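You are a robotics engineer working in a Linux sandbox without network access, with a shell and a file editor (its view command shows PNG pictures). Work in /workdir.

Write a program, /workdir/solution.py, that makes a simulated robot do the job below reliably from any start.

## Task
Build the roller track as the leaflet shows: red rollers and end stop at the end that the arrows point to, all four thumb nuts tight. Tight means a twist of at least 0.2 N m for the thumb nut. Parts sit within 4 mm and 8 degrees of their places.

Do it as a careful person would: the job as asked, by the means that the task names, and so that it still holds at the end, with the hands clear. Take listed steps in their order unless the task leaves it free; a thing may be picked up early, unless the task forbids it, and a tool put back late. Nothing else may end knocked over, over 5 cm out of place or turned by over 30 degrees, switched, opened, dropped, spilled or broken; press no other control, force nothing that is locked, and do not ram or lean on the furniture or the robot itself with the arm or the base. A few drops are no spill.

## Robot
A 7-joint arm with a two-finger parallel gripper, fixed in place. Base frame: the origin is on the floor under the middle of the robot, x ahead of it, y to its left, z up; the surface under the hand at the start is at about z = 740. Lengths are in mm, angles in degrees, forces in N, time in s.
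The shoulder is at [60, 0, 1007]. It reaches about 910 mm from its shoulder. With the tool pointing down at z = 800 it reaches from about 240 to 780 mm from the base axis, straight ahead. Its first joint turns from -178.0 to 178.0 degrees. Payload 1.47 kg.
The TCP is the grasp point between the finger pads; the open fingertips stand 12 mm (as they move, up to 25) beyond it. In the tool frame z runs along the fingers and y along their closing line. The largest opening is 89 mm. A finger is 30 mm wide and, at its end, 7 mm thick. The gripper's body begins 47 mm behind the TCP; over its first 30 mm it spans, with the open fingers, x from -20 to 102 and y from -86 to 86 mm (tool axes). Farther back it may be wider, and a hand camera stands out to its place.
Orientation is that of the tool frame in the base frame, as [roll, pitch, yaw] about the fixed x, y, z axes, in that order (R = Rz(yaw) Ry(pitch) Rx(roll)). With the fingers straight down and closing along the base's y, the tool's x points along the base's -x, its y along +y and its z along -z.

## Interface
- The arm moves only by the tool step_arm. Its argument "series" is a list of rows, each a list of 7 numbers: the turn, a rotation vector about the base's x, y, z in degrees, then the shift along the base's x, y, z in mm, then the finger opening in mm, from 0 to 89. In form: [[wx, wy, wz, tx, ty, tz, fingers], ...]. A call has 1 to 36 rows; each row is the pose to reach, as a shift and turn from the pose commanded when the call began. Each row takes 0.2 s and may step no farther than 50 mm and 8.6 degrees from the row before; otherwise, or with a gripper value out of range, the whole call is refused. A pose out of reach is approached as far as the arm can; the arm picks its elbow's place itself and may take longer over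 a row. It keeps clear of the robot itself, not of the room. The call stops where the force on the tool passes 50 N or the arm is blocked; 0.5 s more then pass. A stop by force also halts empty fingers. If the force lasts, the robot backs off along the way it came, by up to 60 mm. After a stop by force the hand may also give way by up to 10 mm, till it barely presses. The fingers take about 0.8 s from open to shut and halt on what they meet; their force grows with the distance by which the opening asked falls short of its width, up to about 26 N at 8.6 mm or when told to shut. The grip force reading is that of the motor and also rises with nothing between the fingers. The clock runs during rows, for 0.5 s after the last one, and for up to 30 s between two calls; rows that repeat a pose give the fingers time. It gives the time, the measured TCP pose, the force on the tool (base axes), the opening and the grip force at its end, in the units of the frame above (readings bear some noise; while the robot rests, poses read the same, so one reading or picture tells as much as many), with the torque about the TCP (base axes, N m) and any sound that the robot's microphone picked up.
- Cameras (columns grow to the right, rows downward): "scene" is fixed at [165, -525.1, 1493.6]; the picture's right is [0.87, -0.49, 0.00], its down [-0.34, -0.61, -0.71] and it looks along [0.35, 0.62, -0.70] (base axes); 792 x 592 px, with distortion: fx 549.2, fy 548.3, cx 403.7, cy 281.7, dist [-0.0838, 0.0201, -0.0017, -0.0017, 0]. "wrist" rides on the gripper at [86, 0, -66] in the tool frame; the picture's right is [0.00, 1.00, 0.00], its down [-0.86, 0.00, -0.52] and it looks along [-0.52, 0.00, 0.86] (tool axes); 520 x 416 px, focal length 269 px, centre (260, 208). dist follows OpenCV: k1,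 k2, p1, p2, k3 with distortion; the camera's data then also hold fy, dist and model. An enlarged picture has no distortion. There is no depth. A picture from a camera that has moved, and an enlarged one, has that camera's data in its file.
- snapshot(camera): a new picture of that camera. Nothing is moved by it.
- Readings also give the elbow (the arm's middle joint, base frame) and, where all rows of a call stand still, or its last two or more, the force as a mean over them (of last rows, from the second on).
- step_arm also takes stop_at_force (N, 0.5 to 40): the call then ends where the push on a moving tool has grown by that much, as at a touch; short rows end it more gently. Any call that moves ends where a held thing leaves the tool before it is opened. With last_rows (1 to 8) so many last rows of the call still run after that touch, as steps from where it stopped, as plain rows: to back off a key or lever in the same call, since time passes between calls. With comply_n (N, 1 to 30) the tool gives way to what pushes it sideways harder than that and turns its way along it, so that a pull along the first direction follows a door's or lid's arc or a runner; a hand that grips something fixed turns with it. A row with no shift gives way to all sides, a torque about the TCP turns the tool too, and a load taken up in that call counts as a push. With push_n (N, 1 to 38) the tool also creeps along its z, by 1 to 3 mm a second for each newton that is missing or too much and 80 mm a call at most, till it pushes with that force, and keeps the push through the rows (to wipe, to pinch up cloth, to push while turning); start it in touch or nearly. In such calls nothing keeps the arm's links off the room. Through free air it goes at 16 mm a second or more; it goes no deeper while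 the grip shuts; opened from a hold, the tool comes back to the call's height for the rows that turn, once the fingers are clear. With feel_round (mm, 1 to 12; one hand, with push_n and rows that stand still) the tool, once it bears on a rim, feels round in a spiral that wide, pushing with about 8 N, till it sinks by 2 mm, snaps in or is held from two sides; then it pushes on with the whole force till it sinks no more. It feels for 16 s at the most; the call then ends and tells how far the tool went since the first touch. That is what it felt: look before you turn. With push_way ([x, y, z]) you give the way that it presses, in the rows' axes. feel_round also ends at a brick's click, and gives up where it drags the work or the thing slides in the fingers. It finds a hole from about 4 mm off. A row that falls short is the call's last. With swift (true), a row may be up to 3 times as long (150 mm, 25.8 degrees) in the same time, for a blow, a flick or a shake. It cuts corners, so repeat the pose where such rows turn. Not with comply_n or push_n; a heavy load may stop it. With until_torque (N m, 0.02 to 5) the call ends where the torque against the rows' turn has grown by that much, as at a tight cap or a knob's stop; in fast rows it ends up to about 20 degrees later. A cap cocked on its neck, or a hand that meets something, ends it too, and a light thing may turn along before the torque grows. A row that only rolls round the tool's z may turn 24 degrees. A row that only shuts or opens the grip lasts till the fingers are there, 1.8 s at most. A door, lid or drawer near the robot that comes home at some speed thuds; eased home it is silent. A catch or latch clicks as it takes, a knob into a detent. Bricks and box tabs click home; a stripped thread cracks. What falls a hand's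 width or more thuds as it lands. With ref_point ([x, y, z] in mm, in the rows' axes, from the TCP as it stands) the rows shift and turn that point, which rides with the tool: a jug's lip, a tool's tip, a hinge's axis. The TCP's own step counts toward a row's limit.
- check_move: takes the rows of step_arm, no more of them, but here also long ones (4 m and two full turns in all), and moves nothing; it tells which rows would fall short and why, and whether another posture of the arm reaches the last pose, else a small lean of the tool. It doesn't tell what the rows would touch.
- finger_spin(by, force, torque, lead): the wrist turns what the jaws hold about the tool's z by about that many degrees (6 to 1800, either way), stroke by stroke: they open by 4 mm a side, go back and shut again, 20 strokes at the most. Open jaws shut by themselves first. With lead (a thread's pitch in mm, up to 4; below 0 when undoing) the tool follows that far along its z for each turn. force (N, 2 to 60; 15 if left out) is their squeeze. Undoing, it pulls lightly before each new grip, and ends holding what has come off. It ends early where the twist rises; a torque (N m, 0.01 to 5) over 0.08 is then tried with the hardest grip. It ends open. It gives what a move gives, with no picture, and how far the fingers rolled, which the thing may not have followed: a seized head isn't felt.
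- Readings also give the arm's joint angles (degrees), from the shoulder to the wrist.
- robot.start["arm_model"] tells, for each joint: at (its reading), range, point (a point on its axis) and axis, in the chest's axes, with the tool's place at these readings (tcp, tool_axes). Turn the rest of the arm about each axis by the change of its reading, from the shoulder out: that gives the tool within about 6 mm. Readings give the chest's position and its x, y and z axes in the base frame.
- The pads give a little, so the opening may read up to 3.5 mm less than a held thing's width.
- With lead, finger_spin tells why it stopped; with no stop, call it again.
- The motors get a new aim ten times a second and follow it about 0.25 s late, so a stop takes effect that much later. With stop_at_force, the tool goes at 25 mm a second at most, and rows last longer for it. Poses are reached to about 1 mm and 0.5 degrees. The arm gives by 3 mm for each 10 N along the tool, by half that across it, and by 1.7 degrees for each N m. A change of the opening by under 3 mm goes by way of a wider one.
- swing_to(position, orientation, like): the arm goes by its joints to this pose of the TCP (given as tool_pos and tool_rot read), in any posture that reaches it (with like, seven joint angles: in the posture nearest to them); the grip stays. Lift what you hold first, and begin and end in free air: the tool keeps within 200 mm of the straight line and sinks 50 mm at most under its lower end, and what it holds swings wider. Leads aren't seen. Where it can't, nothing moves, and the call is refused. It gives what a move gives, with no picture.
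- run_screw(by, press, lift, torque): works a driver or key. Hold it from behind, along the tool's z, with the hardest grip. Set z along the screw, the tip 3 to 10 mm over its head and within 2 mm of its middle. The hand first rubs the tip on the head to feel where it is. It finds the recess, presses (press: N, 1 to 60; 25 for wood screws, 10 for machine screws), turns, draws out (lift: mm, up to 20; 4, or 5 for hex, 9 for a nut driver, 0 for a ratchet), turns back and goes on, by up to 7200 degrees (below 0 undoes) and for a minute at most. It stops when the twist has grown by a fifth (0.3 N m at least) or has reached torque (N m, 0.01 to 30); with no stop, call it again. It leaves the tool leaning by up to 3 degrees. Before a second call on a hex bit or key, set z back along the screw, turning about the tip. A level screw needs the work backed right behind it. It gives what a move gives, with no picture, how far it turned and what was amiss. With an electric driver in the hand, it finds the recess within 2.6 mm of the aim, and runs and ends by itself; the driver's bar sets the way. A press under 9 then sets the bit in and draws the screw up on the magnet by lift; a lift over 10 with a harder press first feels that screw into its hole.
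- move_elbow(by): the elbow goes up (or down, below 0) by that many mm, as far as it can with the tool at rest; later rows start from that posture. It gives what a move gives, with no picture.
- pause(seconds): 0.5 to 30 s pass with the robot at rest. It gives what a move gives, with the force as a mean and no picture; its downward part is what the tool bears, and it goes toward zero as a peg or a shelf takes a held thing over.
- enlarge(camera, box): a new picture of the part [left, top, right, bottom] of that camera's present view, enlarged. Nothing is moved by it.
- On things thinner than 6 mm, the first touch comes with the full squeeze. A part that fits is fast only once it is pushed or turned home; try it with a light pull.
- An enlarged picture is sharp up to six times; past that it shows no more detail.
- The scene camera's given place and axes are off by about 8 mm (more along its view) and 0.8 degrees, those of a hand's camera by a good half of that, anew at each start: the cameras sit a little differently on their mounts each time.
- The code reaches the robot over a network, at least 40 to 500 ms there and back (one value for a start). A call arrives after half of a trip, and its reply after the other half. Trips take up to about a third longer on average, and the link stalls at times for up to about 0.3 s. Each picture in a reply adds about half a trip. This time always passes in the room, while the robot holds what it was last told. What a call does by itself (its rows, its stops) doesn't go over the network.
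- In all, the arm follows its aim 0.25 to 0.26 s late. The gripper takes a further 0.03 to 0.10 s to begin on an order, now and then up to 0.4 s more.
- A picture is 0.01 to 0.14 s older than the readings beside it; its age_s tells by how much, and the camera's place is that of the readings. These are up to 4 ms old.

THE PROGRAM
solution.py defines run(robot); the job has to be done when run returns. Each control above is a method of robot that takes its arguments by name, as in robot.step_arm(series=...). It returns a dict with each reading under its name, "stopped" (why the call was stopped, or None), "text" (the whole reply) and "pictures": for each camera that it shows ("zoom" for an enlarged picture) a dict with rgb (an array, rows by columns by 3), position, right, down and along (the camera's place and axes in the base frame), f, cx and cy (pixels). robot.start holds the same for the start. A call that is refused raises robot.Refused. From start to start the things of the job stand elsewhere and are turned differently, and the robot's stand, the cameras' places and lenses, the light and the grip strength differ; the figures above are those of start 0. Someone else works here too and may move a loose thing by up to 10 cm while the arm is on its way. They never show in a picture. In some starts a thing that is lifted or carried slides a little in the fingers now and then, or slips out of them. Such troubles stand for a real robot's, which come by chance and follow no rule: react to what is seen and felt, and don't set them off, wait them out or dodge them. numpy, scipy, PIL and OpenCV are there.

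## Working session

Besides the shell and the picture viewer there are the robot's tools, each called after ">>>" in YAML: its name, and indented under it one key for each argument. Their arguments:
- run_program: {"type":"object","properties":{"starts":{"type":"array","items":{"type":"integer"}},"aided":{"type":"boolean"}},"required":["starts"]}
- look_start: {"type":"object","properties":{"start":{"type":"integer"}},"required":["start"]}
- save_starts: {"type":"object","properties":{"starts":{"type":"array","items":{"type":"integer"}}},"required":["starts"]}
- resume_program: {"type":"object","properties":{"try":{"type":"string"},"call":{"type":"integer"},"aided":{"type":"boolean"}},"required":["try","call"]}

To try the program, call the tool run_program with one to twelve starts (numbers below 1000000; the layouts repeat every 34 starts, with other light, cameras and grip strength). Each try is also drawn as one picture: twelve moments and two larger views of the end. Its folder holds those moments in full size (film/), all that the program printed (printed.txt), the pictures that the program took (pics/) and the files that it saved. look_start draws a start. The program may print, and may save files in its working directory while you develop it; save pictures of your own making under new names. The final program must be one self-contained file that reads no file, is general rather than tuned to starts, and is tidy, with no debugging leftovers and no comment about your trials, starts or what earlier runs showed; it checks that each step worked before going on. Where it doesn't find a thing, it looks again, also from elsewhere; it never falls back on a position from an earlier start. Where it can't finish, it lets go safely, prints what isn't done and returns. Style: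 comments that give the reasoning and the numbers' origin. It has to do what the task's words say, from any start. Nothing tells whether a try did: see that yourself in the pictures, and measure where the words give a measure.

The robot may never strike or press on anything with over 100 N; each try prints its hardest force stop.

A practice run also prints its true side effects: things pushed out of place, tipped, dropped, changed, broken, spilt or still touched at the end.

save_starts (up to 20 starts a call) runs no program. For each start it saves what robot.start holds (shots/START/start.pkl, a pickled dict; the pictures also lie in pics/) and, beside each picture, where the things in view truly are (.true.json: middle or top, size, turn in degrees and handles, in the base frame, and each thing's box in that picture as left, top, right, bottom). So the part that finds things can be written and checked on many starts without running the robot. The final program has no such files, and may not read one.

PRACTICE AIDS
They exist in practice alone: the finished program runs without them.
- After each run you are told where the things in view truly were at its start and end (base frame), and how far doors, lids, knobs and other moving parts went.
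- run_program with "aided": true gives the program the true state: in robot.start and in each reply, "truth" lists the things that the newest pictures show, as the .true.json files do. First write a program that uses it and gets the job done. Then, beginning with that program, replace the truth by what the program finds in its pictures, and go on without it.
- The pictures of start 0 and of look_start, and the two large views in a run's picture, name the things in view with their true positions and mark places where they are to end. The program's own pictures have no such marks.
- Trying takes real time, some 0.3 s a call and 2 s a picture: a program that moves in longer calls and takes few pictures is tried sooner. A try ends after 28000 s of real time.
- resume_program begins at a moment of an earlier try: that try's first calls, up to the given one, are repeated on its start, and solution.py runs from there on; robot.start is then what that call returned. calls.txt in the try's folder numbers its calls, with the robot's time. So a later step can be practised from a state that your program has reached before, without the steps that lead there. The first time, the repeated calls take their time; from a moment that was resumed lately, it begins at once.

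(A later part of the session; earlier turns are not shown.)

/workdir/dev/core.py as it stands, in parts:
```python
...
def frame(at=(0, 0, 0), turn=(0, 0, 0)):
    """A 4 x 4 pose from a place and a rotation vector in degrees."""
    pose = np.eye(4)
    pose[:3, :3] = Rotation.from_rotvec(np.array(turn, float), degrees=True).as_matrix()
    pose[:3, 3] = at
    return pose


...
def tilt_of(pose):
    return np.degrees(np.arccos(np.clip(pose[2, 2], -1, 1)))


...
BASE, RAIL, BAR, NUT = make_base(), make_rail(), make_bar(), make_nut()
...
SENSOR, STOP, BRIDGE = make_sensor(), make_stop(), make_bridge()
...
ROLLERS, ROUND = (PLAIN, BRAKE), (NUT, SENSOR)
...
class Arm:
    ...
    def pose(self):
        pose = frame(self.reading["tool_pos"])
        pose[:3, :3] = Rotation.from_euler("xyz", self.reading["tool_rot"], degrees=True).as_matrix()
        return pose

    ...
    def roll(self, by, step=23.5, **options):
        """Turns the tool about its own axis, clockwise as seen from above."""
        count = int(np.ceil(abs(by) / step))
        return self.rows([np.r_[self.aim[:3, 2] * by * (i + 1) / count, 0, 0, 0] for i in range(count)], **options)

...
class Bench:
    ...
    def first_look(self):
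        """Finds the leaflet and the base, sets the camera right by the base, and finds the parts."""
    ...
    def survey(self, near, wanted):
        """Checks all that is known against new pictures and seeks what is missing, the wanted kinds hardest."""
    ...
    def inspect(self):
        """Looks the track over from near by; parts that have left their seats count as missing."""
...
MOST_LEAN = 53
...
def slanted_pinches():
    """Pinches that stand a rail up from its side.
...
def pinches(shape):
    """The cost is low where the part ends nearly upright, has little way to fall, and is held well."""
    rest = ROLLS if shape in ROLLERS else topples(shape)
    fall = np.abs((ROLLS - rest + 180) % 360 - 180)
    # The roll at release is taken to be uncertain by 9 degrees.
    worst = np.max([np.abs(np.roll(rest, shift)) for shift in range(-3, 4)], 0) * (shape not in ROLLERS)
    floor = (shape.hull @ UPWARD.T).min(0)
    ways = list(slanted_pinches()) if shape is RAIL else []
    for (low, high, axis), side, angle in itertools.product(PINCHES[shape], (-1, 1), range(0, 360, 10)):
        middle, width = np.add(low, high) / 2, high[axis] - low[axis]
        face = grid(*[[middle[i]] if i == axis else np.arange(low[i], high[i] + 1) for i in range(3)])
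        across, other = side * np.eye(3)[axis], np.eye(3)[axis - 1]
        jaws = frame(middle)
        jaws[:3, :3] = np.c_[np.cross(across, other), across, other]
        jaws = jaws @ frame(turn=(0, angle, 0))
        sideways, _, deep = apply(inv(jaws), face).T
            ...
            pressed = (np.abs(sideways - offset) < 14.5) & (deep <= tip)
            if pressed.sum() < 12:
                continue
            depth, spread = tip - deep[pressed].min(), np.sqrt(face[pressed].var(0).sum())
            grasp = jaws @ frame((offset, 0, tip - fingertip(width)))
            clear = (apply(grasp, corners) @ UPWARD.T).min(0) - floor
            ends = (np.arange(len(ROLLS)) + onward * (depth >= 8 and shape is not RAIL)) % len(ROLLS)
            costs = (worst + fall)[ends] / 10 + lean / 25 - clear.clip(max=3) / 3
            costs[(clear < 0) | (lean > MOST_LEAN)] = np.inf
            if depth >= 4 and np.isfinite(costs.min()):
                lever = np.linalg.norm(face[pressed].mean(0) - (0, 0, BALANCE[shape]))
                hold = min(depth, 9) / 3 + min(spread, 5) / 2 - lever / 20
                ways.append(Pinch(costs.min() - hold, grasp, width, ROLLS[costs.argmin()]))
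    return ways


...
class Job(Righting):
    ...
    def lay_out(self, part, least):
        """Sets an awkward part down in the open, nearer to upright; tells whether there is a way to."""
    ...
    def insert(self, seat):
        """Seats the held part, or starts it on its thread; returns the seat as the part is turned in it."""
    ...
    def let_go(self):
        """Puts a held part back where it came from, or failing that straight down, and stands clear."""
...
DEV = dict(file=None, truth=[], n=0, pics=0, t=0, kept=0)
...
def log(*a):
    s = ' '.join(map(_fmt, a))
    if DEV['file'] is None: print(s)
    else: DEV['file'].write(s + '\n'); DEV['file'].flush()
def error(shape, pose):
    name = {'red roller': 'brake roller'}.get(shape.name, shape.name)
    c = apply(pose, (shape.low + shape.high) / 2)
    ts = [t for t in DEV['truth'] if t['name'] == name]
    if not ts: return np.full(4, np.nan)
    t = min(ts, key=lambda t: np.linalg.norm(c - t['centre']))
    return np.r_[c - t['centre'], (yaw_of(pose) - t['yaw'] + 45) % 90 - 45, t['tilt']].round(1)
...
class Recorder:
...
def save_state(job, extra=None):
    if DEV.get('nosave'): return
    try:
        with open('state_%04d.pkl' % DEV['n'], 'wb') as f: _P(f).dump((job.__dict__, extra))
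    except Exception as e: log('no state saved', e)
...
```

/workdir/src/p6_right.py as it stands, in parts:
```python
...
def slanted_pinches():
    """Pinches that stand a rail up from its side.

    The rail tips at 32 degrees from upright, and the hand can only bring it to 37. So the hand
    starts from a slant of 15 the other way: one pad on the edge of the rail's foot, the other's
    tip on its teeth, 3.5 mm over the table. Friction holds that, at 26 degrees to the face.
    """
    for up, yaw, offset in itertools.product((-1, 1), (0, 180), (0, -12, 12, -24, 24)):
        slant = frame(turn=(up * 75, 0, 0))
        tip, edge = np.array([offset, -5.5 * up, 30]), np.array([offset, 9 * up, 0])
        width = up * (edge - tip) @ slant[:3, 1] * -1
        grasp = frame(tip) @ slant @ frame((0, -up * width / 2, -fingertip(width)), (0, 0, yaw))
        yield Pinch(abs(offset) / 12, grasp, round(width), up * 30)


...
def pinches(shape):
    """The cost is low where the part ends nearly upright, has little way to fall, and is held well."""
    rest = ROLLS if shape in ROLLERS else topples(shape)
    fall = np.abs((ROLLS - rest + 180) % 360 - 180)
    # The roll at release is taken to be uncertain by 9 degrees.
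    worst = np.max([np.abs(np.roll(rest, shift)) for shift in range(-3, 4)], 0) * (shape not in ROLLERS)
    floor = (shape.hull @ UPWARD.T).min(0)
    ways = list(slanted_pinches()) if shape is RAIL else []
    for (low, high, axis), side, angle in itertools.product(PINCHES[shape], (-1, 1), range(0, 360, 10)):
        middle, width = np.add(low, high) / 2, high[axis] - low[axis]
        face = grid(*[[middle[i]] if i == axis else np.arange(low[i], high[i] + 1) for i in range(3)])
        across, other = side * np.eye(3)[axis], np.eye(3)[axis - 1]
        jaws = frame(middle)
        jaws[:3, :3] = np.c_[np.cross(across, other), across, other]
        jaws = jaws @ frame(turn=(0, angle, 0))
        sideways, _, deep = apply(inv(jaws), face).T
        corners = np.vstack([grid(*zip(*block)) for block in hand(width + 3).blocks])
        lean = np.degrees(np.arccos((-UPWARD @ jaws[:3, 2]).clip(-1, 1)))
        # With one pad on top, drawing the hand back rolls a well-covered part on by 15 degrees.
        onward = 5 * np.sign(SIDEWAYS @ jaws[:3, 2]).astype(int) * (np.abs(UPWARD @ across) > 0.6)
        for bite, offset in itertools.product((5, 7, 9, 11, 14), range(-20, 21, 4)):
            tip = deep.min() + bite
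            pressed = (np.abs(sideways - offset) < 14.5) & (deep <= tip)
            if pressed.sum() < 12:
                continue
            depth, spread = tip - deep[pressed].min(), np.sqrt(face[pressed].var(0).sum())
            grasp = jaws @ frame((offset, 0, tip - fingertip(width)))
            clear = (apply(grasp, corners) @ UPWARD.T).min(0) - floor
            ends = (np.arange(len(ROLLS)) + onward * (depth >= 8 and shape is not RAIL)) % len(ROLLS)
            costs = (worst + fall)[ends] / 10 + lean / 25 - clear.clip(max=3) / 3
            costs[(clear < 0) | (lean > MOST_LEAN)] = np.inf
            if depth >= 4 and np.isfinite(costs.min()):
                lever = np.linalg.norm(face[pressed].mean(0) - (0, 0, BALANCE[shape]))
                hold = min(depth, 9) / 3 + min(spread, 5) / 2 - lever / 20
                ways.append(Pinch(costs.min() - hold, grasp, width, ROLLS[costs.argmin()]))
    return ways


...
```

```bash
cd /workdir; sed -n 205,272p src/p5_bench.py; cat dev/build.py dev/exam.py dev/tr.sh dev/lg.sh
```

```text
    def take_stock(self, views):
        """Finds the parts as they are laid out; where two claim one spot, the better fit has it."""
        found, track = [], self.things()
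        for shape, count in COUNTS.items():
            for pose in blobs(views, shape, flat(0, 0, TABLE + RACK_HEIGHT * (shape in ROLLERS)), self.base[:2, 3], 620, count + 5):
                pose = self.settle(views, shape, pose, track)
                edges, colour, _ = judge(views, shape, pose, track)
                log("  cand", shape.name, pose[:3, 3], edges, colour, error(shape, pose))  #dbg
                # The kit lies round its base; like things farther off belong to other work.
                far = (np.linalg.norm(pose[:2, 3] - self.base[:2, 3]) / 800) ** 2
                if convincing(shape, edges, colour) and np.linalg.norm(pose[:2, 3]) > STAND:
                    found.append((edges + 0.3 * colour - far, Part(shape, pose)))
        for _, part in sorted(found, key=lambda entry: -entry[0]):
            if self.missing(part.shape) and all(clearance(part.shape, part.pose, *thing, 1) > -3 for thing in self.things()):
                self.loose.append(part)
        self.find_rack()
        log("stock", [(part.shape.name, error(part.shape, part.pose)[:2].round().tolist()) for part in self.loose])  #dbg

    def find_rack(self):
        """The rack lies along the row of the rollers."""
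        row = np.float32([part.pose[:2, 3] for part in self.loose if part.shape in ROLLERS])
        if len(row) > 4:
            dx, dy, x, y = cv2.fitLine(row, cv2.DIST_L1, 0, 0.01, 0.001).ravel()
            along = (row - (x, y)) @ (dx, dy)
            line = flat(x, y, TABLE, np.degrees(np.arctan2(dy, dx)))
            self.fixtures.append((RACK, line @ flat((along.min() + along.max()) / 2, 0, 0)))

    def confirm(self, views, part):
        """Whether these pictures leave a loose part where it was thought to be."""
        others = self.things(part)
        pose = self.settle(views, part.shape, part.pose, others, 0.3)
        edges, colour, seen = judge(views, part.shape, pose, others)
        log("  confirm", part.shape.name, edges, colour, seen, gap(pose, part.pose))  #dbg
        return seen < 0.5 or convincing(part.shape, edges, colour) and gap(pose, part.pose)[0] < 5

    def leads(self, views, shape, near):
        """Spots with a fair patch of the part's colour that no known thing accounts for; nearest first."""
        spots, things = [], self.things() + [(ARROWS, self.base)]
        size = np.sort(shape.high - shape.low)
        for view in views:
            patches = cv2.morphologyEx(np.uint8(view.unexplained(shape.colour, things) > 0), cv2.MORPH_OPEN, np.ones((3, 3)))
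            _, _, stats, middles = cv2.connectedComponentsWithStats(patches)
            scale = view.f / (view.camera[2, 3] - TABLE)
            for area, middle in zip(stats[1:, 4] / scale ** 2 / (size[1] * size[2]), middles[1:]):
                spot = view.on_level(middle, TABLE + 25)
                if 0.12 < area < 4 and all(fixture.distance(apply(inv(pose), [spot]))[0] > 0 for fixture, pose in self.fixtures):
                    spots.append((*spot, np.linalg.norm(spot[:2] - near[:2]) + 150 * abs(np.log(area))))
        spots = np.array(sorted(spots, key=lambda spot: spot[3])).reshape(-1, 4)[:, :3]
        return spots[self.over_table(spots)]

    def examine(self, shape, spot):
        """Looks at a spot from all round; returns the pose of the part there, if there is one."""
        distance, zoom = (210, 2.2) if shape in ROUND else (340, 1.3) if shape in (RAIL, BAR) else (270, 1.8)
        views = []
        for ways in (((0, 5), (-90, 5)), ((-120, 35), (-90, 35), (-60, 35)), ((0, 35), (0, 20)), ((120, 35), (90, 35), (60, 35))):
            if any(self.view_from(spot, yaw, distance, slant) for yaw, slant in ways):
                views.append(self.look(spot, zoom)[1])
        if len(views) < 2:
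            return None
        others = self.things()
        save_state(self, (shape, spot, len(views)))  #dbg
        lump = cloud(views, shape, spot, TABLE, others + [(ARROWS, self.base)], self.over_table)
        if len(lump) < 20:
            log("examine", shape.name, spot, "nothing")  #dbg
            return None
        pose = evened(shape, fit_anyhow(views, shape, lump, others, TABLE))
        edges, colour, _ = judge(views, shape, pose, others)
import glob,sys,re
src='\n\n'.join(open(f).read().rstrip()+'\n' for f in sorted(glob.glob('/workdir/src/p*.py')))
open('/workdir/dev/core.py','w').write(src+'\n\n'+open('/workdir/dev/hooks.py').read())
final=''.join(l.replace('#fin ','') for l in src.splitlines(True) if not l.rstrip().endswith('#dbg'))
compile(final,'final','exec'); assert not re.search(r'\b(DEV|log\((?![a-z(])|keep\(|save_state)',final.replace('np.log(','')), 'debug left'
open('/workdir/dev/final.py','w').write(final)
import sys; sys.path.insert(0,'/workdir/dev')
from core import *
import core, glob
def cases(run, only=None):
    c=calls('/workdir/runs/'+run)
    for f in sorted(glob.glob('/workdir/runs/%s/state_*.pkl'%run)):
        n=int(f[-8:-4])
        if only and n not in only: continue
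        job,extra=load_state(f,None)
        if extra is None: continue
        shape,spot,k=extra[:3]
        idx=[i for i in range(n+1) if c[i][0]=='enlarge'][-k:]
        views=[View(c[i][2]['pictures']['zoom'],88.7,job.eyes) for i in idx]
        DEV['truth']=sum([c[i-1][2].get('truth') or [] for i in idx],[])
        yield n,job,shape,spot,views
def tile(views,things,text,lump=None):
    ims=[]
    for v in views[:4]:
        im=draw(v,things,1.0)
        ims.append(cv2.resize(im,(390,312),interpolation=cv2.INTER_AREA))
    ims+=[ims[0]*0]*(4-len(ims)); im=np.hstack(ims); cv2.putText(im,text,(5,18),0,.55,(255,0,0),2); return im
if __name__=='__main__':
    rows=[]
    for a in sys.argv[1:]:
        run,*ns=a.split(':')
        for n,job,shape,spot,views in cases(run,[int(x) for x in ns]):
            t=time.time(); others=job.things()
            lump=cloud(views,shape,spot,TABLE,others+[(ARROWS,job.base)],job.over_table)
            if len(lump)<20: print(run,n,shape.name,'nothing'); rows.append(tile(views,[],'%s:%d'%(run,n))); continue
            pose=evened(shape,fit_anyhow(views,shape,lump,others,TABLE))
            log(run,n,shape.name,len(lump),judge(views,shape,pose,others),pose[:3,3],'tilt',tilt_of(pose),error(shape,pose),'%.1fs'%(time.time()-t))
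            rows.append(tile(views,[(shape,pose)],'%s:%d'%(run,n)))
    cv2.imwrite('/tmp/z.png',np.vstack(rows[:5])[...,::-1])
for d in /workdir/runs/$1_start*; do echo "--- ${d##*start}"; awk '/^=====/{p=$0} /^TROUBLE/{c[p]++; print substr(p,7) " -> " substr($0,9)} /left the tool|sound/{print "      " $1, $2, "t", $(index($0,"swing")?4:11), substr($0, index($0," g "), 90)} /Error/{print}' $d/dev.log | cut -c1-160 | head -${2:-9}; done
# lg.sh RUN a b : log without the routine lines
python3 /workdir/dev/ev.py $1 $2 $3 | grep -v -E "^(travel|  confirm)|^   #[0-9]+ swing .*[0-9]$" | cut -c1-${4:-190}
```

```bash
cd /workdir; python3 - <<'E'
import re
p='src/p6_right.py'; s=open(p).read()
s=s.replace("slant = frame(turn=(up * 75, 0, 0))","slant = frame(turn=(up * 105, 0, 0))").replace("width = up * (edge - tip) @ slant[:3, 1] * -1","width = up * (tip - edge) @ slant[:3, 1]")
open(p,'w').write(s)
E
python3 dev/build.py; python3 /tmp/t1.py; ls runs | sed 's/_start.*//' | uniq -c | tr '\n' ' '; ls runs/025_start147 runs/025_start147/fit | head -40 | tr '\n' ' '
```

```text
33 -30 [  0.   -22.55  20.57] lean pick 14.999999999999972 rel 45.0 clear 1.5069209676007418 -1.360879933266336 1.660556433180954
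33 -30 [  0.   -22.55  20.57] lean pick 14.999999999999972 rel 45.0 clear 1.5069209676007418 -1.360879933266336 1.660556433180954
33 30 [ 0.   22.55 20.57] lean pick 14.999999999999972 rel 45.0 clear 1.5069209676007418 -1.360879933266336 1.660556433180954
33 30 [ 0.   22.55 20.57] lean pick 14.999999999999972 rel 45.0 clear 1.5069209676007418 -1.360879933266336 1.660556433180954
notched rail 3340 1.4s rests [-180, -90, 0, 90]
   from -180 cost 8.83 lean 0.00 w 18 tip [-0.  0. 14.] roll -129 -> [-90] rel lean 51.00
   from 90 cost 0.60 lean 15.00 w 33 tip [ 0.   -1.24 14.2 ] roll 30 -> [0] rel lean 45.00
guide bar 2506 1.2s rests [-180, -90, 0, 90]
   from -180 cost 7.69 lean 0.00 w 18 tip [0. 0. 9.] roll -138 -> [-90] rel lean 42.00
   from 90 cost -0.57 lean 0.00 w 16 tip [0. 0. 8.] roll -51 -> [-90] rel lean 39.00
end stop 2620 1.4s rests [-180, -129, -90, -54, 0, 54, 90, 129]
   from -180 cost 11.60 lean 0.00 w 24 tip [ 0.  0. 17.] roll -180 -> [-180] rel lean 0.00
   from 54 cost 0.39 lean 36.00 w 20 tip [ 0. -1. 10.] roll -48 -> [-54] rel lean 42.00
   from 90 cost -1.05 lean 0.00 w 20 tip [ 0. -1. 10.] roll -48 -> [-54] rel lean 42.00
   from 129 cost 0.51 lean 39.00 w 20 tip [ 0. -1. 10.] roll -48 -> [-54] rel lean 42.00
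sensor bridge 7926 2.6s rests [-180, -90, 0, 90]
   from -180 cost 8.73 lean 50.00 w 18 tip [ 47.   -12.48  19.97] roll -90 -> [-90] rel lean 40.00
   from 90 cost -0.09 lean 40.00 w 18 tip [47.   15.05 16.97] roll 0 -> [0] rel lean 50.00
thumb nut 4214 1.2s rests [-180, -90, -51, 0, 51, 90]
   from -180 cost 10.38 lean 50.00 w 26 tip [ 0.   -8.49  2.46] roll 105 -> [90] rel lean 25.00
   from 51 cost -3.53 lean 11.00 w 26 tip [ 0.   -9.04 12.67] roll 0 -> [0] rel lean 40.00
   from 90 cost -0.61 lean 50.00 w 26 tip [0.   0.15 4.96] roll 21 -> [0] rel lean 19.00
tray sensor 3042 0.6s rests [-180, -90, 0, 90]
   from -180 cost 7.44 lean 50.00 w 24 tip [ 0.    8.06 16.32] roll -111 -> [-90] rel lean 19.00
   from 90 cost -2.36 lean 50.00 w 24 tip [ 0.    2.47 10.49] roll 6 -> [0] rel lean 34.00
plain roller 3796 1.1s rests [-180, -159, -141, -120, -99, -81, -60, -39, -21, 0, 21, 39]
      1 001       1 003       1 004       6 005       1 006       1 007       1 008       1 009       1 010       4 011      12 012      12 013       1 014       1 015       1 016       1 017       1 018       1 019       2 020       1 021      12 022       1 023      12 024      12 025       2 026 runs/025_start147: calls.pkl calls.txt dev.log film film.png fit pics printed.txt solution.py state_0021.pkl state_0038.pkl state_0056.pkl state_0074.pkl state_0092.pkl state_0110.pkl state_0128.pkl state_0146.pkl state_0164.pkl state_0182.pkl state_0200.pkl state_0219.pkl state_0237.pkl state_0281.pkl state_0325.pkl state_0375.pkl state_0425.pkl state_0434.pkl state_0456.pkl state_0465.pkl state_0468.pkl state_0489.pkl state_0498.pkl state_0501.pkl state_0522.pkl state_0531.pkl state_0534.pkl state_0555.pkl state_0564.pkl state_0567.pkl 
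```

```bash
cd /workdir; python3 - <<'E'
p='src/p6_right.py'; s=open(p).read()
s=s.replace("""    # The roll at release is taken to be uncertain by 9 degrees.
    worst = np.max([np.abs(np.roll(rest, shift)) for shift in range(-3, 4)], 0) * (shape not in ROLLERS)
""","""    # The roll at release is taken to be uncertain by 4 degrees.
    outcome = ndimage.gaussian_filter1d(np.abs(rest) + fall / 2, 4 / 3, mode="wrap") * (shape not in ROLLERS)
""")
s=s.replace("""        # With one pad on top, drawing the hand back rolls a well-covered part on by 15 degrees.
""","""        # With one pad on top, drawing the hand back may roll a well-covered part on by 15 degrees.
""")
s=s.replace("costs = (worst + fall)[ends] / 10 + lean / 25","costs = (outcome + outcome[ends]) / 20 + lean / 25")
open(p,'w').write(s)
E
python3 dev/build.py; python3 /tmp/t1.py | tail -n +5
```

```text
notched rail 3340 1.4s rests [-180, -90, 0, 90]
   from -180 cost 6.88 lean 0.00 w 18 tip [-0.  0. 14.] roll -129 -> [-90] rel lean 51.00
   from 90 cost 0.60 lean 15.00 w 33 tip [ 0.   -1.24 14.2 ] roll 30 -> [0] rel lean 45.00
guide bar 2506 1.2s rests [-180, -90, 0, 90]
   from -180 cost 6.40 lean 0.00 w 18 tip [ 0.  0. 11.] roll -141 -> [-90] rel lean 39.00
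   from 90 cost -0.36 lean 0.00 w 16 tip [ 0. -2.  8.] roll -39 -> [0] rel lean 51.00
end stop 2620 1.2s rests [-180, -129, -90, -54, 0, 54, 90, 129]
   from -180 cost 11.75 lean 0.00 w 24 tip [ 0.  0. 17.] roll -180 -> [-180] rel lean 0.00
   from 54 cost -0.03 lean 36.00 w 20 tip [ 0. -1. 10.] roll -39 -> [0] rel lean 51.00
   from 90 cost -1.47 lean 0.00 w 20 tip [ 0. -1. 10.] roll -39 -> [0] rel lean 51.00
   from 129 cost 0.09 lean 39.00 w 20 tip [ 0. -1. 10.] roll -39 -> [0] rel lean 51.00
sensor bridge 7926 2.9s rests [-180, -90, 0, 90]
   from -180 cost 8.61 lean 0.00 w 28 tip [35.  0. 14.] roll -129 -> [-90] rel lean 51.00
   from 90 cost -0.38 lean 30.00 w 18 tip [47.   11.04 17.13] roll 9 -> [0] rel lean 51.00
thumb nut 4214 1.3s rests [-180, -90, -51, 0, 51, 90]
   from -180 cost 9.24 lean 50.00 w 26 tip [ 0.   10.03  3.75] roll -108 -> [-90] rel lean 22.00
   from 51 cost -3.46 lean 1.00 w 26 tip [ 0.   -8.99 13.9 ] roll 6 -> [0] rel lean 44.00
   from 90 cost -1.73 lean 50.00 w 26 tip [0.   0.15 4.96] roll 24 -> [0] rel lean 16.00
tray sensor 3042 0.6s rests [-180, -90, 0, 90]
   from -180 cost 6.39 lean 50.00 w 24 tip [ 0.    8.06 16.32] roll -111 -> [-90] rel lean 19.00
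   from 90 cost -2.67 lean 30.00 w 24 tip [ 0.   -2.45 13.97] roll 9 -> [0] rel lean 51.00
plain roller 3796 1.2s rests [-180, -159, -141, -120, -99, -81, -60, -39, -21, 0, 21, 39]
```

```bash
cd /workdir; python3 - <<'E'
p='src/p6_right.py'; s=open(p).read()
s=s.replace("costs[(clear < 0) | (lean > MOST_LEAN)] = np.inf","costs[(clear < -1.5) | (lean > MOST_LEAN)] = np.inf")
open(p,'w').write(s)
E
python3 dev/build.py; python3 /tmp/t1.py | tail -n +5
cat > dev/sol_drill.py <<'E'
import sys
sys.path.insert(0, '/workdir/dev')
import core, traceback, inspect, zlib
from core import *
_pinches = core.pinches
def aimed_at(target):
    src = inspect.getsource(_pinches.__wrapped__).replace('np.abs(rest) + fall / 2', 'np.abs(np.abs(rest) - %d) + fall / 2' % target).replace('list(slanted_pinches()) if shape is RAIL else []', '[]')
    env = dict(vars(core)); exec(src, env); return env['pinches']
def main(job, seed):
    job.first_look()
    sets = [((RAIL, 180), (NUT, 90), (STOP, 90)), ((BAR, 90), (BRIDGE, 180), (SENSOR, 90)), ((RAIL, 90), (NUT, 180), (BRIDGE, 90)), ((BAR, 180), (STOP, 180), (SENSOR, 180))]
    for shape, target in sets[seed]:
        part = min((p for p in job.loose if p.shape is shape), key=lambda p: abs(np.linalg.norm(p.pose[:2, 3]) - 520))
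        print('|', shape.name, end=' ')
        try:
            for goal in (target, 0):
                core.pinches = aimed_at(goal) if goal else _pinches
                job.tried.clear()
                for go in range(5):
                    if abs(tilt_of(part.pose) - goal) < 12: break
                    log('=====', 'drill', shape.name, goal, tilt_of(part.pose), DEV['n']); save_state(job)
                    if not job.lay_out(part, 1.5): print('noplan', end=' '); break
                    part = job.loose[-1]
                    print('%d(%s)' % (round(tilt_of(part.pose)), error(shape, part.pose)[-1]), end=' ')
                print('/', end=' ')
        except Trouble as e:
            log('TROUBLE', e, DEV['n']); print('T:', e, end=' '); job.let_go(); job.survey(job.arm.pose[:3, 3], [shape])
def run(robot):
    DEV['cap'] = 700
    job = Job(Recorder(robot))
    import os
    seed = int(os.getcwd().split('start')[-1].split('/')[0]) % 4 if 'start' in os.getcwd() else zlib.crc32(np.asarray(robot.start['pictures']['scene']['rgb'])[::50, ::50].tobytes()) % 4
    try: main(job, seed)
    except Exception as e:
        log(traceback.format_exc()); print('crashed', traceback.format_exc()[-600:])
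E
cp dev/sol_drill.py solution.py; head -3 runs/026_start*/printed.txt; ls runs | tail -3
```

```text
notched rail 3444 1.7s rests [-180, -90, 0, 90]
   from -180 cost 6.88 lean 0.00 w 18 tip [-0.  0. 14.] roll -129 -> [-90] rel lean 51.00
   from 90 cost 0.60 lean 15.00 w 33 tip [ 0.   -1.24 14.2 ] roll 30 -> [0] rel lean 45.00
guide bar 2568 1.3s rests [-180, -90, 0, 90]
   from -180 cost 6.40 lean 0.00 w 18 tip [ 0.  0. 11.] roll -141 -> [-90] rel lean 39.00
   from 90 cost -1.15 lean 0.00 w 16 tip [0. 0. 8.] roll -39 -> [0] rel lean 51.00
end stop 2692 1.4s rests [-180, -129, -90, -54, 0, 54, 90, 129]
   from -180 cost 11.75 lean 0.00 w 24 tip [ 0.  0. 17.] roll -180 -> [-180] rel lean 0.00
   from 54 cost -0.03 lean 36.00 w 20 tip [ 0. -1. 10.] roll -39 -> [0] rel lean 51.00
   from 90 cost -1.47 lean 0.00 w 20 tip [ 0. -1. 10.] roll -39 -> [0] rel lean 51.00
   from 129 cost 0.09 lean 39.00 w 20 tip [ 0. -1. 10.] roll -39 -> [0] rel lean 51.00
sensor bridge 8016 2.6s rests [-180, -90, 0, 90]
   from -180 cost 8.61 lean 0.00 w 28 tip [35.  0. 14.] roll -129 -> [-90] rel lean 51.00
   from 90 cost -0.38 lean 30.00 w 18 tip [47.   11.04 17.13] roll 9 -> [0] rel lean 51.00
thumb nut 4328 1.2s rests [-180, -90, -51, 0, 51, 90]
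   from -180 cost 9.24 lean 50.00 w 26 tip [ 0.   10.03  3.75] roll -108 -> [-90] rel lean 22.00
   from 51 cost -3.46 lean 1.00 w 26 tip [ 0.   -8.99 13.9 ] roll 6 -> [0] rel lean 44.00
   from 90 cost -1.73 lean 50.00 w 26 tip [0.   0.15 4.96] roll 24 -> [0] rel lean 16.00
tray sensor 3048 0.6s rests [-180, -90, 0, 90]
   from -180 cost 6.39 lean 50.00 w 24 tip [ 0.    8.06 16.32] roll -111 -> [-90] rel lean 19.00
   from 90 cost -2.67 lean 30.00 w 24 tip [ 0.   -2.45 13.97] roll 9 -> [0] rel lean 51.00
plain roller 4002 1.2s rests [-180, -159, -141, -120, -99, -81, -60, -39, -21, 0, 21, 39]
==> runs/026_start0/printed.txt <==
0 51 12 2 -> 90; 15 50 0 3 -> 89; 15 45 12 2 -> 1; 0 45 14 1 -> 90; drag guide bar [1. 1. 0.] 0; drag notched rail [0. 0. 0.] 0; 
==> runs/026_start7/printed.txt <==
crashed Traceback (most recent call last):
  File "solution.py", line 68, in run
    try: main(Job(Recorder(robot)))
025_start147
026_start0
026_start7
```

```bash
cd /workdir; python3 - <<'E'
p='src/p6_right.py'; s=open(p).read()
s=s.replace("costs = (outcome + outcome[ends]) / 20","costs = (outcome + outcome[ends]) / 14")
open(p,'w').write(s)
p='dev/sol_drill.py'; s=open(p).read()
i=s.index("    import os\n"); j=s.index("    try: main")
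s=s[:i]+"""    import os
    seed = 0
    while True:
        try: os.mkdir('/tmp/drill_%d' % seed); break
        except FileExistsError: seed += 1
    print('set', seed % 4, end=' '); seed %= 4
"""+s[j:]
open(p,'w').write(s)
E
python3 dev/build.py; python3 /tmp/t1.py | grep -E "from -180|rests"; rm -rf /tmp/drill_*; cp dev/sol_drill.py solution.py
```

```text
notched rail 3444 1.7s rests [-180, -90, 0, 90]
   from -180 cost 11.57 lean 0.00 w 18 tip [-0.  0. 14.] roll -129 -> [-90] rel lean 51.00
guide bar 2568 1.4s rests [-180, -90, 0, 90]
   from -180 cost 11.14 lean 0.00 w 18 tip [0. 0. 9.] roll -138 -> [-90] rel lean 42.00
end stop 2692 1.3s rests [-180, -129, -90, -54, 0, 54, 90, 129]
   from -180 cost 18.19 lean 0.00 w 24 tip [-0.  0.  8.] roll -129 -> [-129] rel lean 51.00
sensor bridge 8016 2.9s rests [-180, -90, 0, 90]
   from -180 cost 12.74 lean 50.00 w 18 tip [ 47.   -12.48  19.97] roll -93 -> [-90] rel lean 37.00
thumb nut 4328 1.3s rests [-180, -90, -51, 0, 51, 90]
   from -180 cost 13.58 lean 50.00 w 26 tip [  0.   -10.03   3.75] roll 105 -> [90] rel lean 25.00
tray sensor 3048 0.7s rests [-180, -90, 0, 90]
   from -180 cost 10.70 lean 50.00 w 24 tip [ 0.    8.06 16.32] roll -111 -> [-90] rel lean 19.00
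plain roller 4002 1.2s rests [-180, -159, -141, -120, -99, -81, -60, -39, -21, 0, 21, 39]
```

>>> run_program:
  starts: [0,1,2,3]
  aided: true

```text
start 0: the program ran to its end; ended at 589 s after 338 calls; force stops 0; side effects: none; picture: runs/027_start0/film.png
truly, at the start (base frame, mm): track base middle [612.0, 96.0, 772.0], turned -87.0 degrees; notched rail middle [565.0, 324.0, 755.0], turned 2.0 degrees; guide bar middle [589.0, 420.0, 753.0], turned -1.0 degrees; notched rail middle [550.0, 369.0, 755.0], turned 0.0 degrees; guide bar middle [551.0, 488.0, 753.0], turned -1.0 degrees; plain roller middle [424.0, -263.0, 759.0], turned 15.0 degrees; plain roller middle [465.0, -252.0, 759.0], turned 15.0 degrees; plain roller middle [546.0, -231.0, 759.0], turned 15.0 degrees; plain roller middle [587.0, -220.0, 759.0], turned 15.0 degrees; plain roller middle [668.0, -199.0, 759.0], turned 15.0 degrees; plain roller middle [708.0, -188.0, 759.0], turned 15.0 degrees; brake roller middle [505.0, -242.0, 759.0], turned 15.0 degrees; brake roller middle [627.0, -210.0, 759.0], turned 15.0 degrees; end stop middle [385.0, -31.0, 750.0], turned -176.0 degrees; sensor bridge middle [458.0, -55.0, 765.0], turned 29.0 degrees; tray sensor middle [497.0, 264.0, 755.0], turned -83.0 degrees
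truly, at the end (base frame, mm): track base middle [612.0, 96.0, 772.0], turned -87.0 degrees; notched rail middle [565.0, 324.0, 755.0], turned 2.0 degrees; notched rail middle [550.0, 369.0, 755.0], turned 0.0 degrees; plain roller middle [424.0, -263.0, 759.0], turned 15.0 degrees; plain roller middle [465.0, -252.0, 759.0], turned 15.0 degrees; plain roller middle [546.0, -231.0, 759.0], turned 15.0 degrees; plain roller middle [587.0, -220.0, 759.0], turned 15.0 degrees; plain roller middle [668.0, -199.0, 759.0], turned 15.0 degrees; plain roller middle [708.0, -188.0, 759.0], turned 15.0 degrees; brake roller middle [505.0, -242.0, 759.0], turned 15.0 degrees; brake roller middle [627.0, -210.0, 759.0], turned 15.0 degrees; end stop middle [492.0, 30.0, 752.0], turned -178.0 degrees; sensor bridge middle [458.0, -55.0, 765.0], turned 29.0 degrees; tray sensor middle [507.0, -359.0, 755.0], turned 105.0 degrees; thumb nut middle [401.0, 270.0, 748.0], turned -174.0 degrees; thumb nut middle [459.0, 119.0, 748.0], turned -3.0 degrees
set 3 | guide bar 89(90.0) 89(90.0) 89(90.0) 89(90.0) 89(90.0) / 1(0.0) / | end stop T: the end stop is not where it was left | tray sensor 91(90.0) 179(180.0) / T: the tray sensor is not where it was

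start 1: the program ran to its end; ended at 737 s after 396 calls; force stops 0; side effects: none; picture: runs/027_start1/film.png
truly, at the start (base frame, mm): track base middle [708.0, -7.0, 772.0], turned -97.0 degrees; notched rail middle [669.0, 208.0, 755.0], turned -4.0 degrees; guide bar middle [615.0, 316.0, 753.0], turned 1.0 degrees; notched rail middle [637.0, 263.0, 755.0], turned -2.0 degrees; guide bar middle [638.0, 372.0, 753.0], turned 3.0 degrees; plain roller middle [499.0, -313.0, 759.0], turned 6.0 degrees; plain roller middle [541.0, -309.0, 759.0], turned 6.0 degrees; plain roller middle [625.0, -301.0, 759.0], turned 6.0 degrees; plain roller middle [667.0, -297.0, 759.0], turned 6.0 degrees; plain roller middle [750.0, -289.0, 759.0], turned 6.0 degrees; plain roller middle [792.0, -284.0, 759.0], turned 6.0 degrees; brake roller middle [583.0, -305.0, 759.0], turned 6.0 degrees; brake roller middle [708.0, -293.0, 759.0], turned 6.0 degrees; end stop middle [514.0, -140.0, 750.0], turned -165.0 degrees; sensor bridge middle [578.0, -99.0, 765.0], turned 0.0 degrees; tray sensor middle [491.0, 28.0, 755.0], turned -138.0 degrees
truly, at the end (base frame, mm): track base middle [708.0, -7.0, 772.0], turned -97.0 degrees; notched rail middle [669.0, 208.0, 755.0], turned -4.0 degrees; guide bar middle [691.0, -9.0, 759.0], turned 83.0 degrees; notched rail middle [637.0, 263.0, 755.0], turned -2.0 degrees; guide bar middle [638.0, 372.0, 753.0], turned 3.0 degrees; plain roller middle [499.0, -313.0, 759.0], turned 6.0 degrees; plain roller middle [541.0, -309.0, 759.0], turned 6.0 degrees; plain roller middle [625.0, -301.0, 759.0], turned 6.0 degrees; plain roller middle [667.0, -297.0, 759.0], turned 6.0 degrees; plain roller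 middle [750.0, -289.0, 759.0], turned 6.0 degrees; plain roller middle [792.0, -284.0, 759.0], turned 6.0 degrees; brake roller middle [583.0, -305.0, 759.0], turned 6.0 degrees; brake roller middle [708.0, -293.0, 759.0], turned 6.0 degrees; end stop middle [514.0, -140.0, 750.0], turned -165.0 degrees; sensor bridge middle [619.0, -427.0, 765.0], turned 98.0 degrees; tray sensor middle [501.0, 20.0, 755.0], turned -62.0 degrees
set 1 | guide bar 101(90.0) / 178(0.0) 101(90.0) 178(0.0) 177(0.0) 102(90.0) / | sensor bridge 90(90.0) 180(180.0) / 90(90.0) T: the sensor bridge is not where it was left | tray sensor 91(90.0) / 0(0.0) /

start 2: the program ran to its end; ended at 690 s after 326 calls; force stops 0; side effects: none; picture: runs/027_start2/film.png
truly, at the start (base frame, mm): track base middle [676.0, 18.0, 772.0], turned -89.0 degrees; notched rail middle [582.0, 235.0, 755.0], turned -2.0 degrees; guide bar middle [600.0, 368.0, 753.0], turned 0.0 degrees; notched rail middle [662.0, 306.0, 755.0], turned 8.0 degrees; guide bar middle [647.0, 427.0, 753.0], turned 4.0 degrees; plain roller middle [459.0, -227.0, 759.0], turned -11.0 degrees; plain roller middle [500.0, -235.0, 759.0], turned -11.0 degrees; plain roller middle [582.0, -252.0, 759.0], turned -11.0 degrees; plain roller middle [623.0, -260.0, 759.0], turned -11.0 degrees; plain roller middle [706.0, -276.0, 759.0], turned -11.0 degrees; plain roller middle [747.0, -285.0, 759.0], turned -11.0 degrees; brake roller middle [541.0, -243.0, 759.0], turned -11.0 degrees; brake roller middle [664.0, -268.0, 759.0], turned -11.0 degrees; end stop middle [435.0, -39.0, 750.0], turned -10.0 degrees; sensor bridge middle [533.0, -77.0, 765.0], turned 28.0 degrees; tray sensor middle [493.0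, 8.0, 755.0], turned -89.0 degrees
truly, at the end (base frame, mm): track base middle [676.0, 18.0, 772.0], turned -89.0 degrees; notched rail middle [676.0, -1.0, 759.0], turned 91.0 degrees; guide bar middle [600.0, 368.0, 753.0], turned 0.0 degrees; notched rail middle [662.0, 306.0, 755.0], turned 8.0 degrees; guide bar middle [647.0, 427.0, 753.0], turned 4.0 degrees; plain roller middle [459.0, -227.0, 759.0], turned -11.0 degrees; plain roller middle [500.0, -235.0, 759.0], turned -11.0 degrees; plain roller middle [582.0, -252.0, 759.0], turned -11.0 degrees; plain roller middle [623.0, -260.0, 759.0], turned -11.0 degrees; plain roller middle [706.0, -276.0, 759.0], turned -11.0 degrees; plain roller middle [747.0, -285.0, 759.0], turned -11.0 degrees; brake roller middle [541.0, -243.0, 759.0], turned -11.0 degrees; brake roller middle [664.0, -268.0, 759.0], turned -11.0 degrees; end stop middle [438.0, -91.0, 750.0], turned -178.0 degrees; sensor bridge middle [533.0, -77.0, 765.0], turned 28.0 degrees; tray sensor middle [493.0, 8.0, 755.0], turned -89.0 degrees
set 0 | notched rail 89(90.0) 89(90.0) 90(90.0) T: stopped on the way | thumb nut 90(nan) / T: the thumb nut is not where it was | end stop 91(90.0) / 89(0.0) T: missed the end stop

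start 3: the program ran to its end; ended at 418 s after 182 calls; force stops 0; side effects: none; picture: runs/027_start3/film.png
truly, at the start (base frame, mm): track base middle [649.0, 136.0, 772.0], turned 100.0 degrees; notched rail middle [397.0, 323.0, 755.0], turned -90.0 degrees; guide bar middle [588.0, 422.0, 753.0], turned -4.0 degrees; notched rail middle [624.0, 359.0, 755.0], turned -4.0 degrees; guide bar middle [640.0, 505.0, 753.0], turned -1.0 degrees; plain roller middle [463.0, -204.0, 759.0], turned 9.0 degrees; plain roller middle [504.0, -197.0, 759.0], turned 9.0 degrees; plain roller middle [587.0, -183.0, 759.0], turned 9.0 degrees; plain roller middle [628.0, -177.0, 759.0], turned 9.0 degrees; plain roller middle [711.0, -163.0, 759.0], turned 9.0 degrees; plain roller middle [753.0, -157.0, 759.0], turned 9.0 degrees; brake roller middle [546.0, -190.0, 759.0], turned 9.0 degrees; brake roller middle [670.0, -170.0, 759.0], turned 9.0 degrees; end stop middle [433.0, 17.0, 750.0], turned 175.0 degrees; sensor bridge middle [482.0, 16.0, 765.0], turned -1.0 degrees; tray sensor middle [489.0, 115.0, 755.0], turned -147.0 degrees
truly, at the end (base frame, mm): track base middle [649.0, 136.0, 772.0], turned 100.0 degrees; notched rail middle [638.0, 120.0, 765.0], turned 100.0 degrees; guide bar middle [588.0, 422.0, 753.0], turned -4.0 degrees; notched rail middle [624.0, 359.0, 755.0], turned -4.0 degrees; guide bar middle [640.0, 505.0, 753.0], turned -1.0 degrees; plain roller middle [463.0, -204.0, 759.0], turned 9.0 degrees; plain roller middle [504.0, -197.0, 759.0], turned 9.0 degrees; plain roller middle [587.0, -183.0, 759.0], turned 9.0 degrees; plain roller middle [628.0, -177.0, 759.0], turned 9.0 degrees; plain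 roller middle [711.0, -163.0, 759.0], turned 9.0 degrees; plain roller middle [753.0, -157.0, 759.0], turned 9.0 degrees; brake roller middle [546.0, -190.0, 759.0], turned 9.0 degrees; brake roller middle [670.0, -170.0, 759.0], turned 9.0 degrees; end stop middle [433.0, 17.0, 750.0], turned 175.0 degrees; sensor bridge middle [516.0, -30.0, 765.0], turned -169.0 degrees; tray sensor middle [489.0, 115.0, 755.0], turned -147.0 degrees
set 2 | notched rail 90(90.0) / 0(0.0) / | thumb nut T: the fingers met something | sensor bridge 90(90.0) / 0(0.0) /
```

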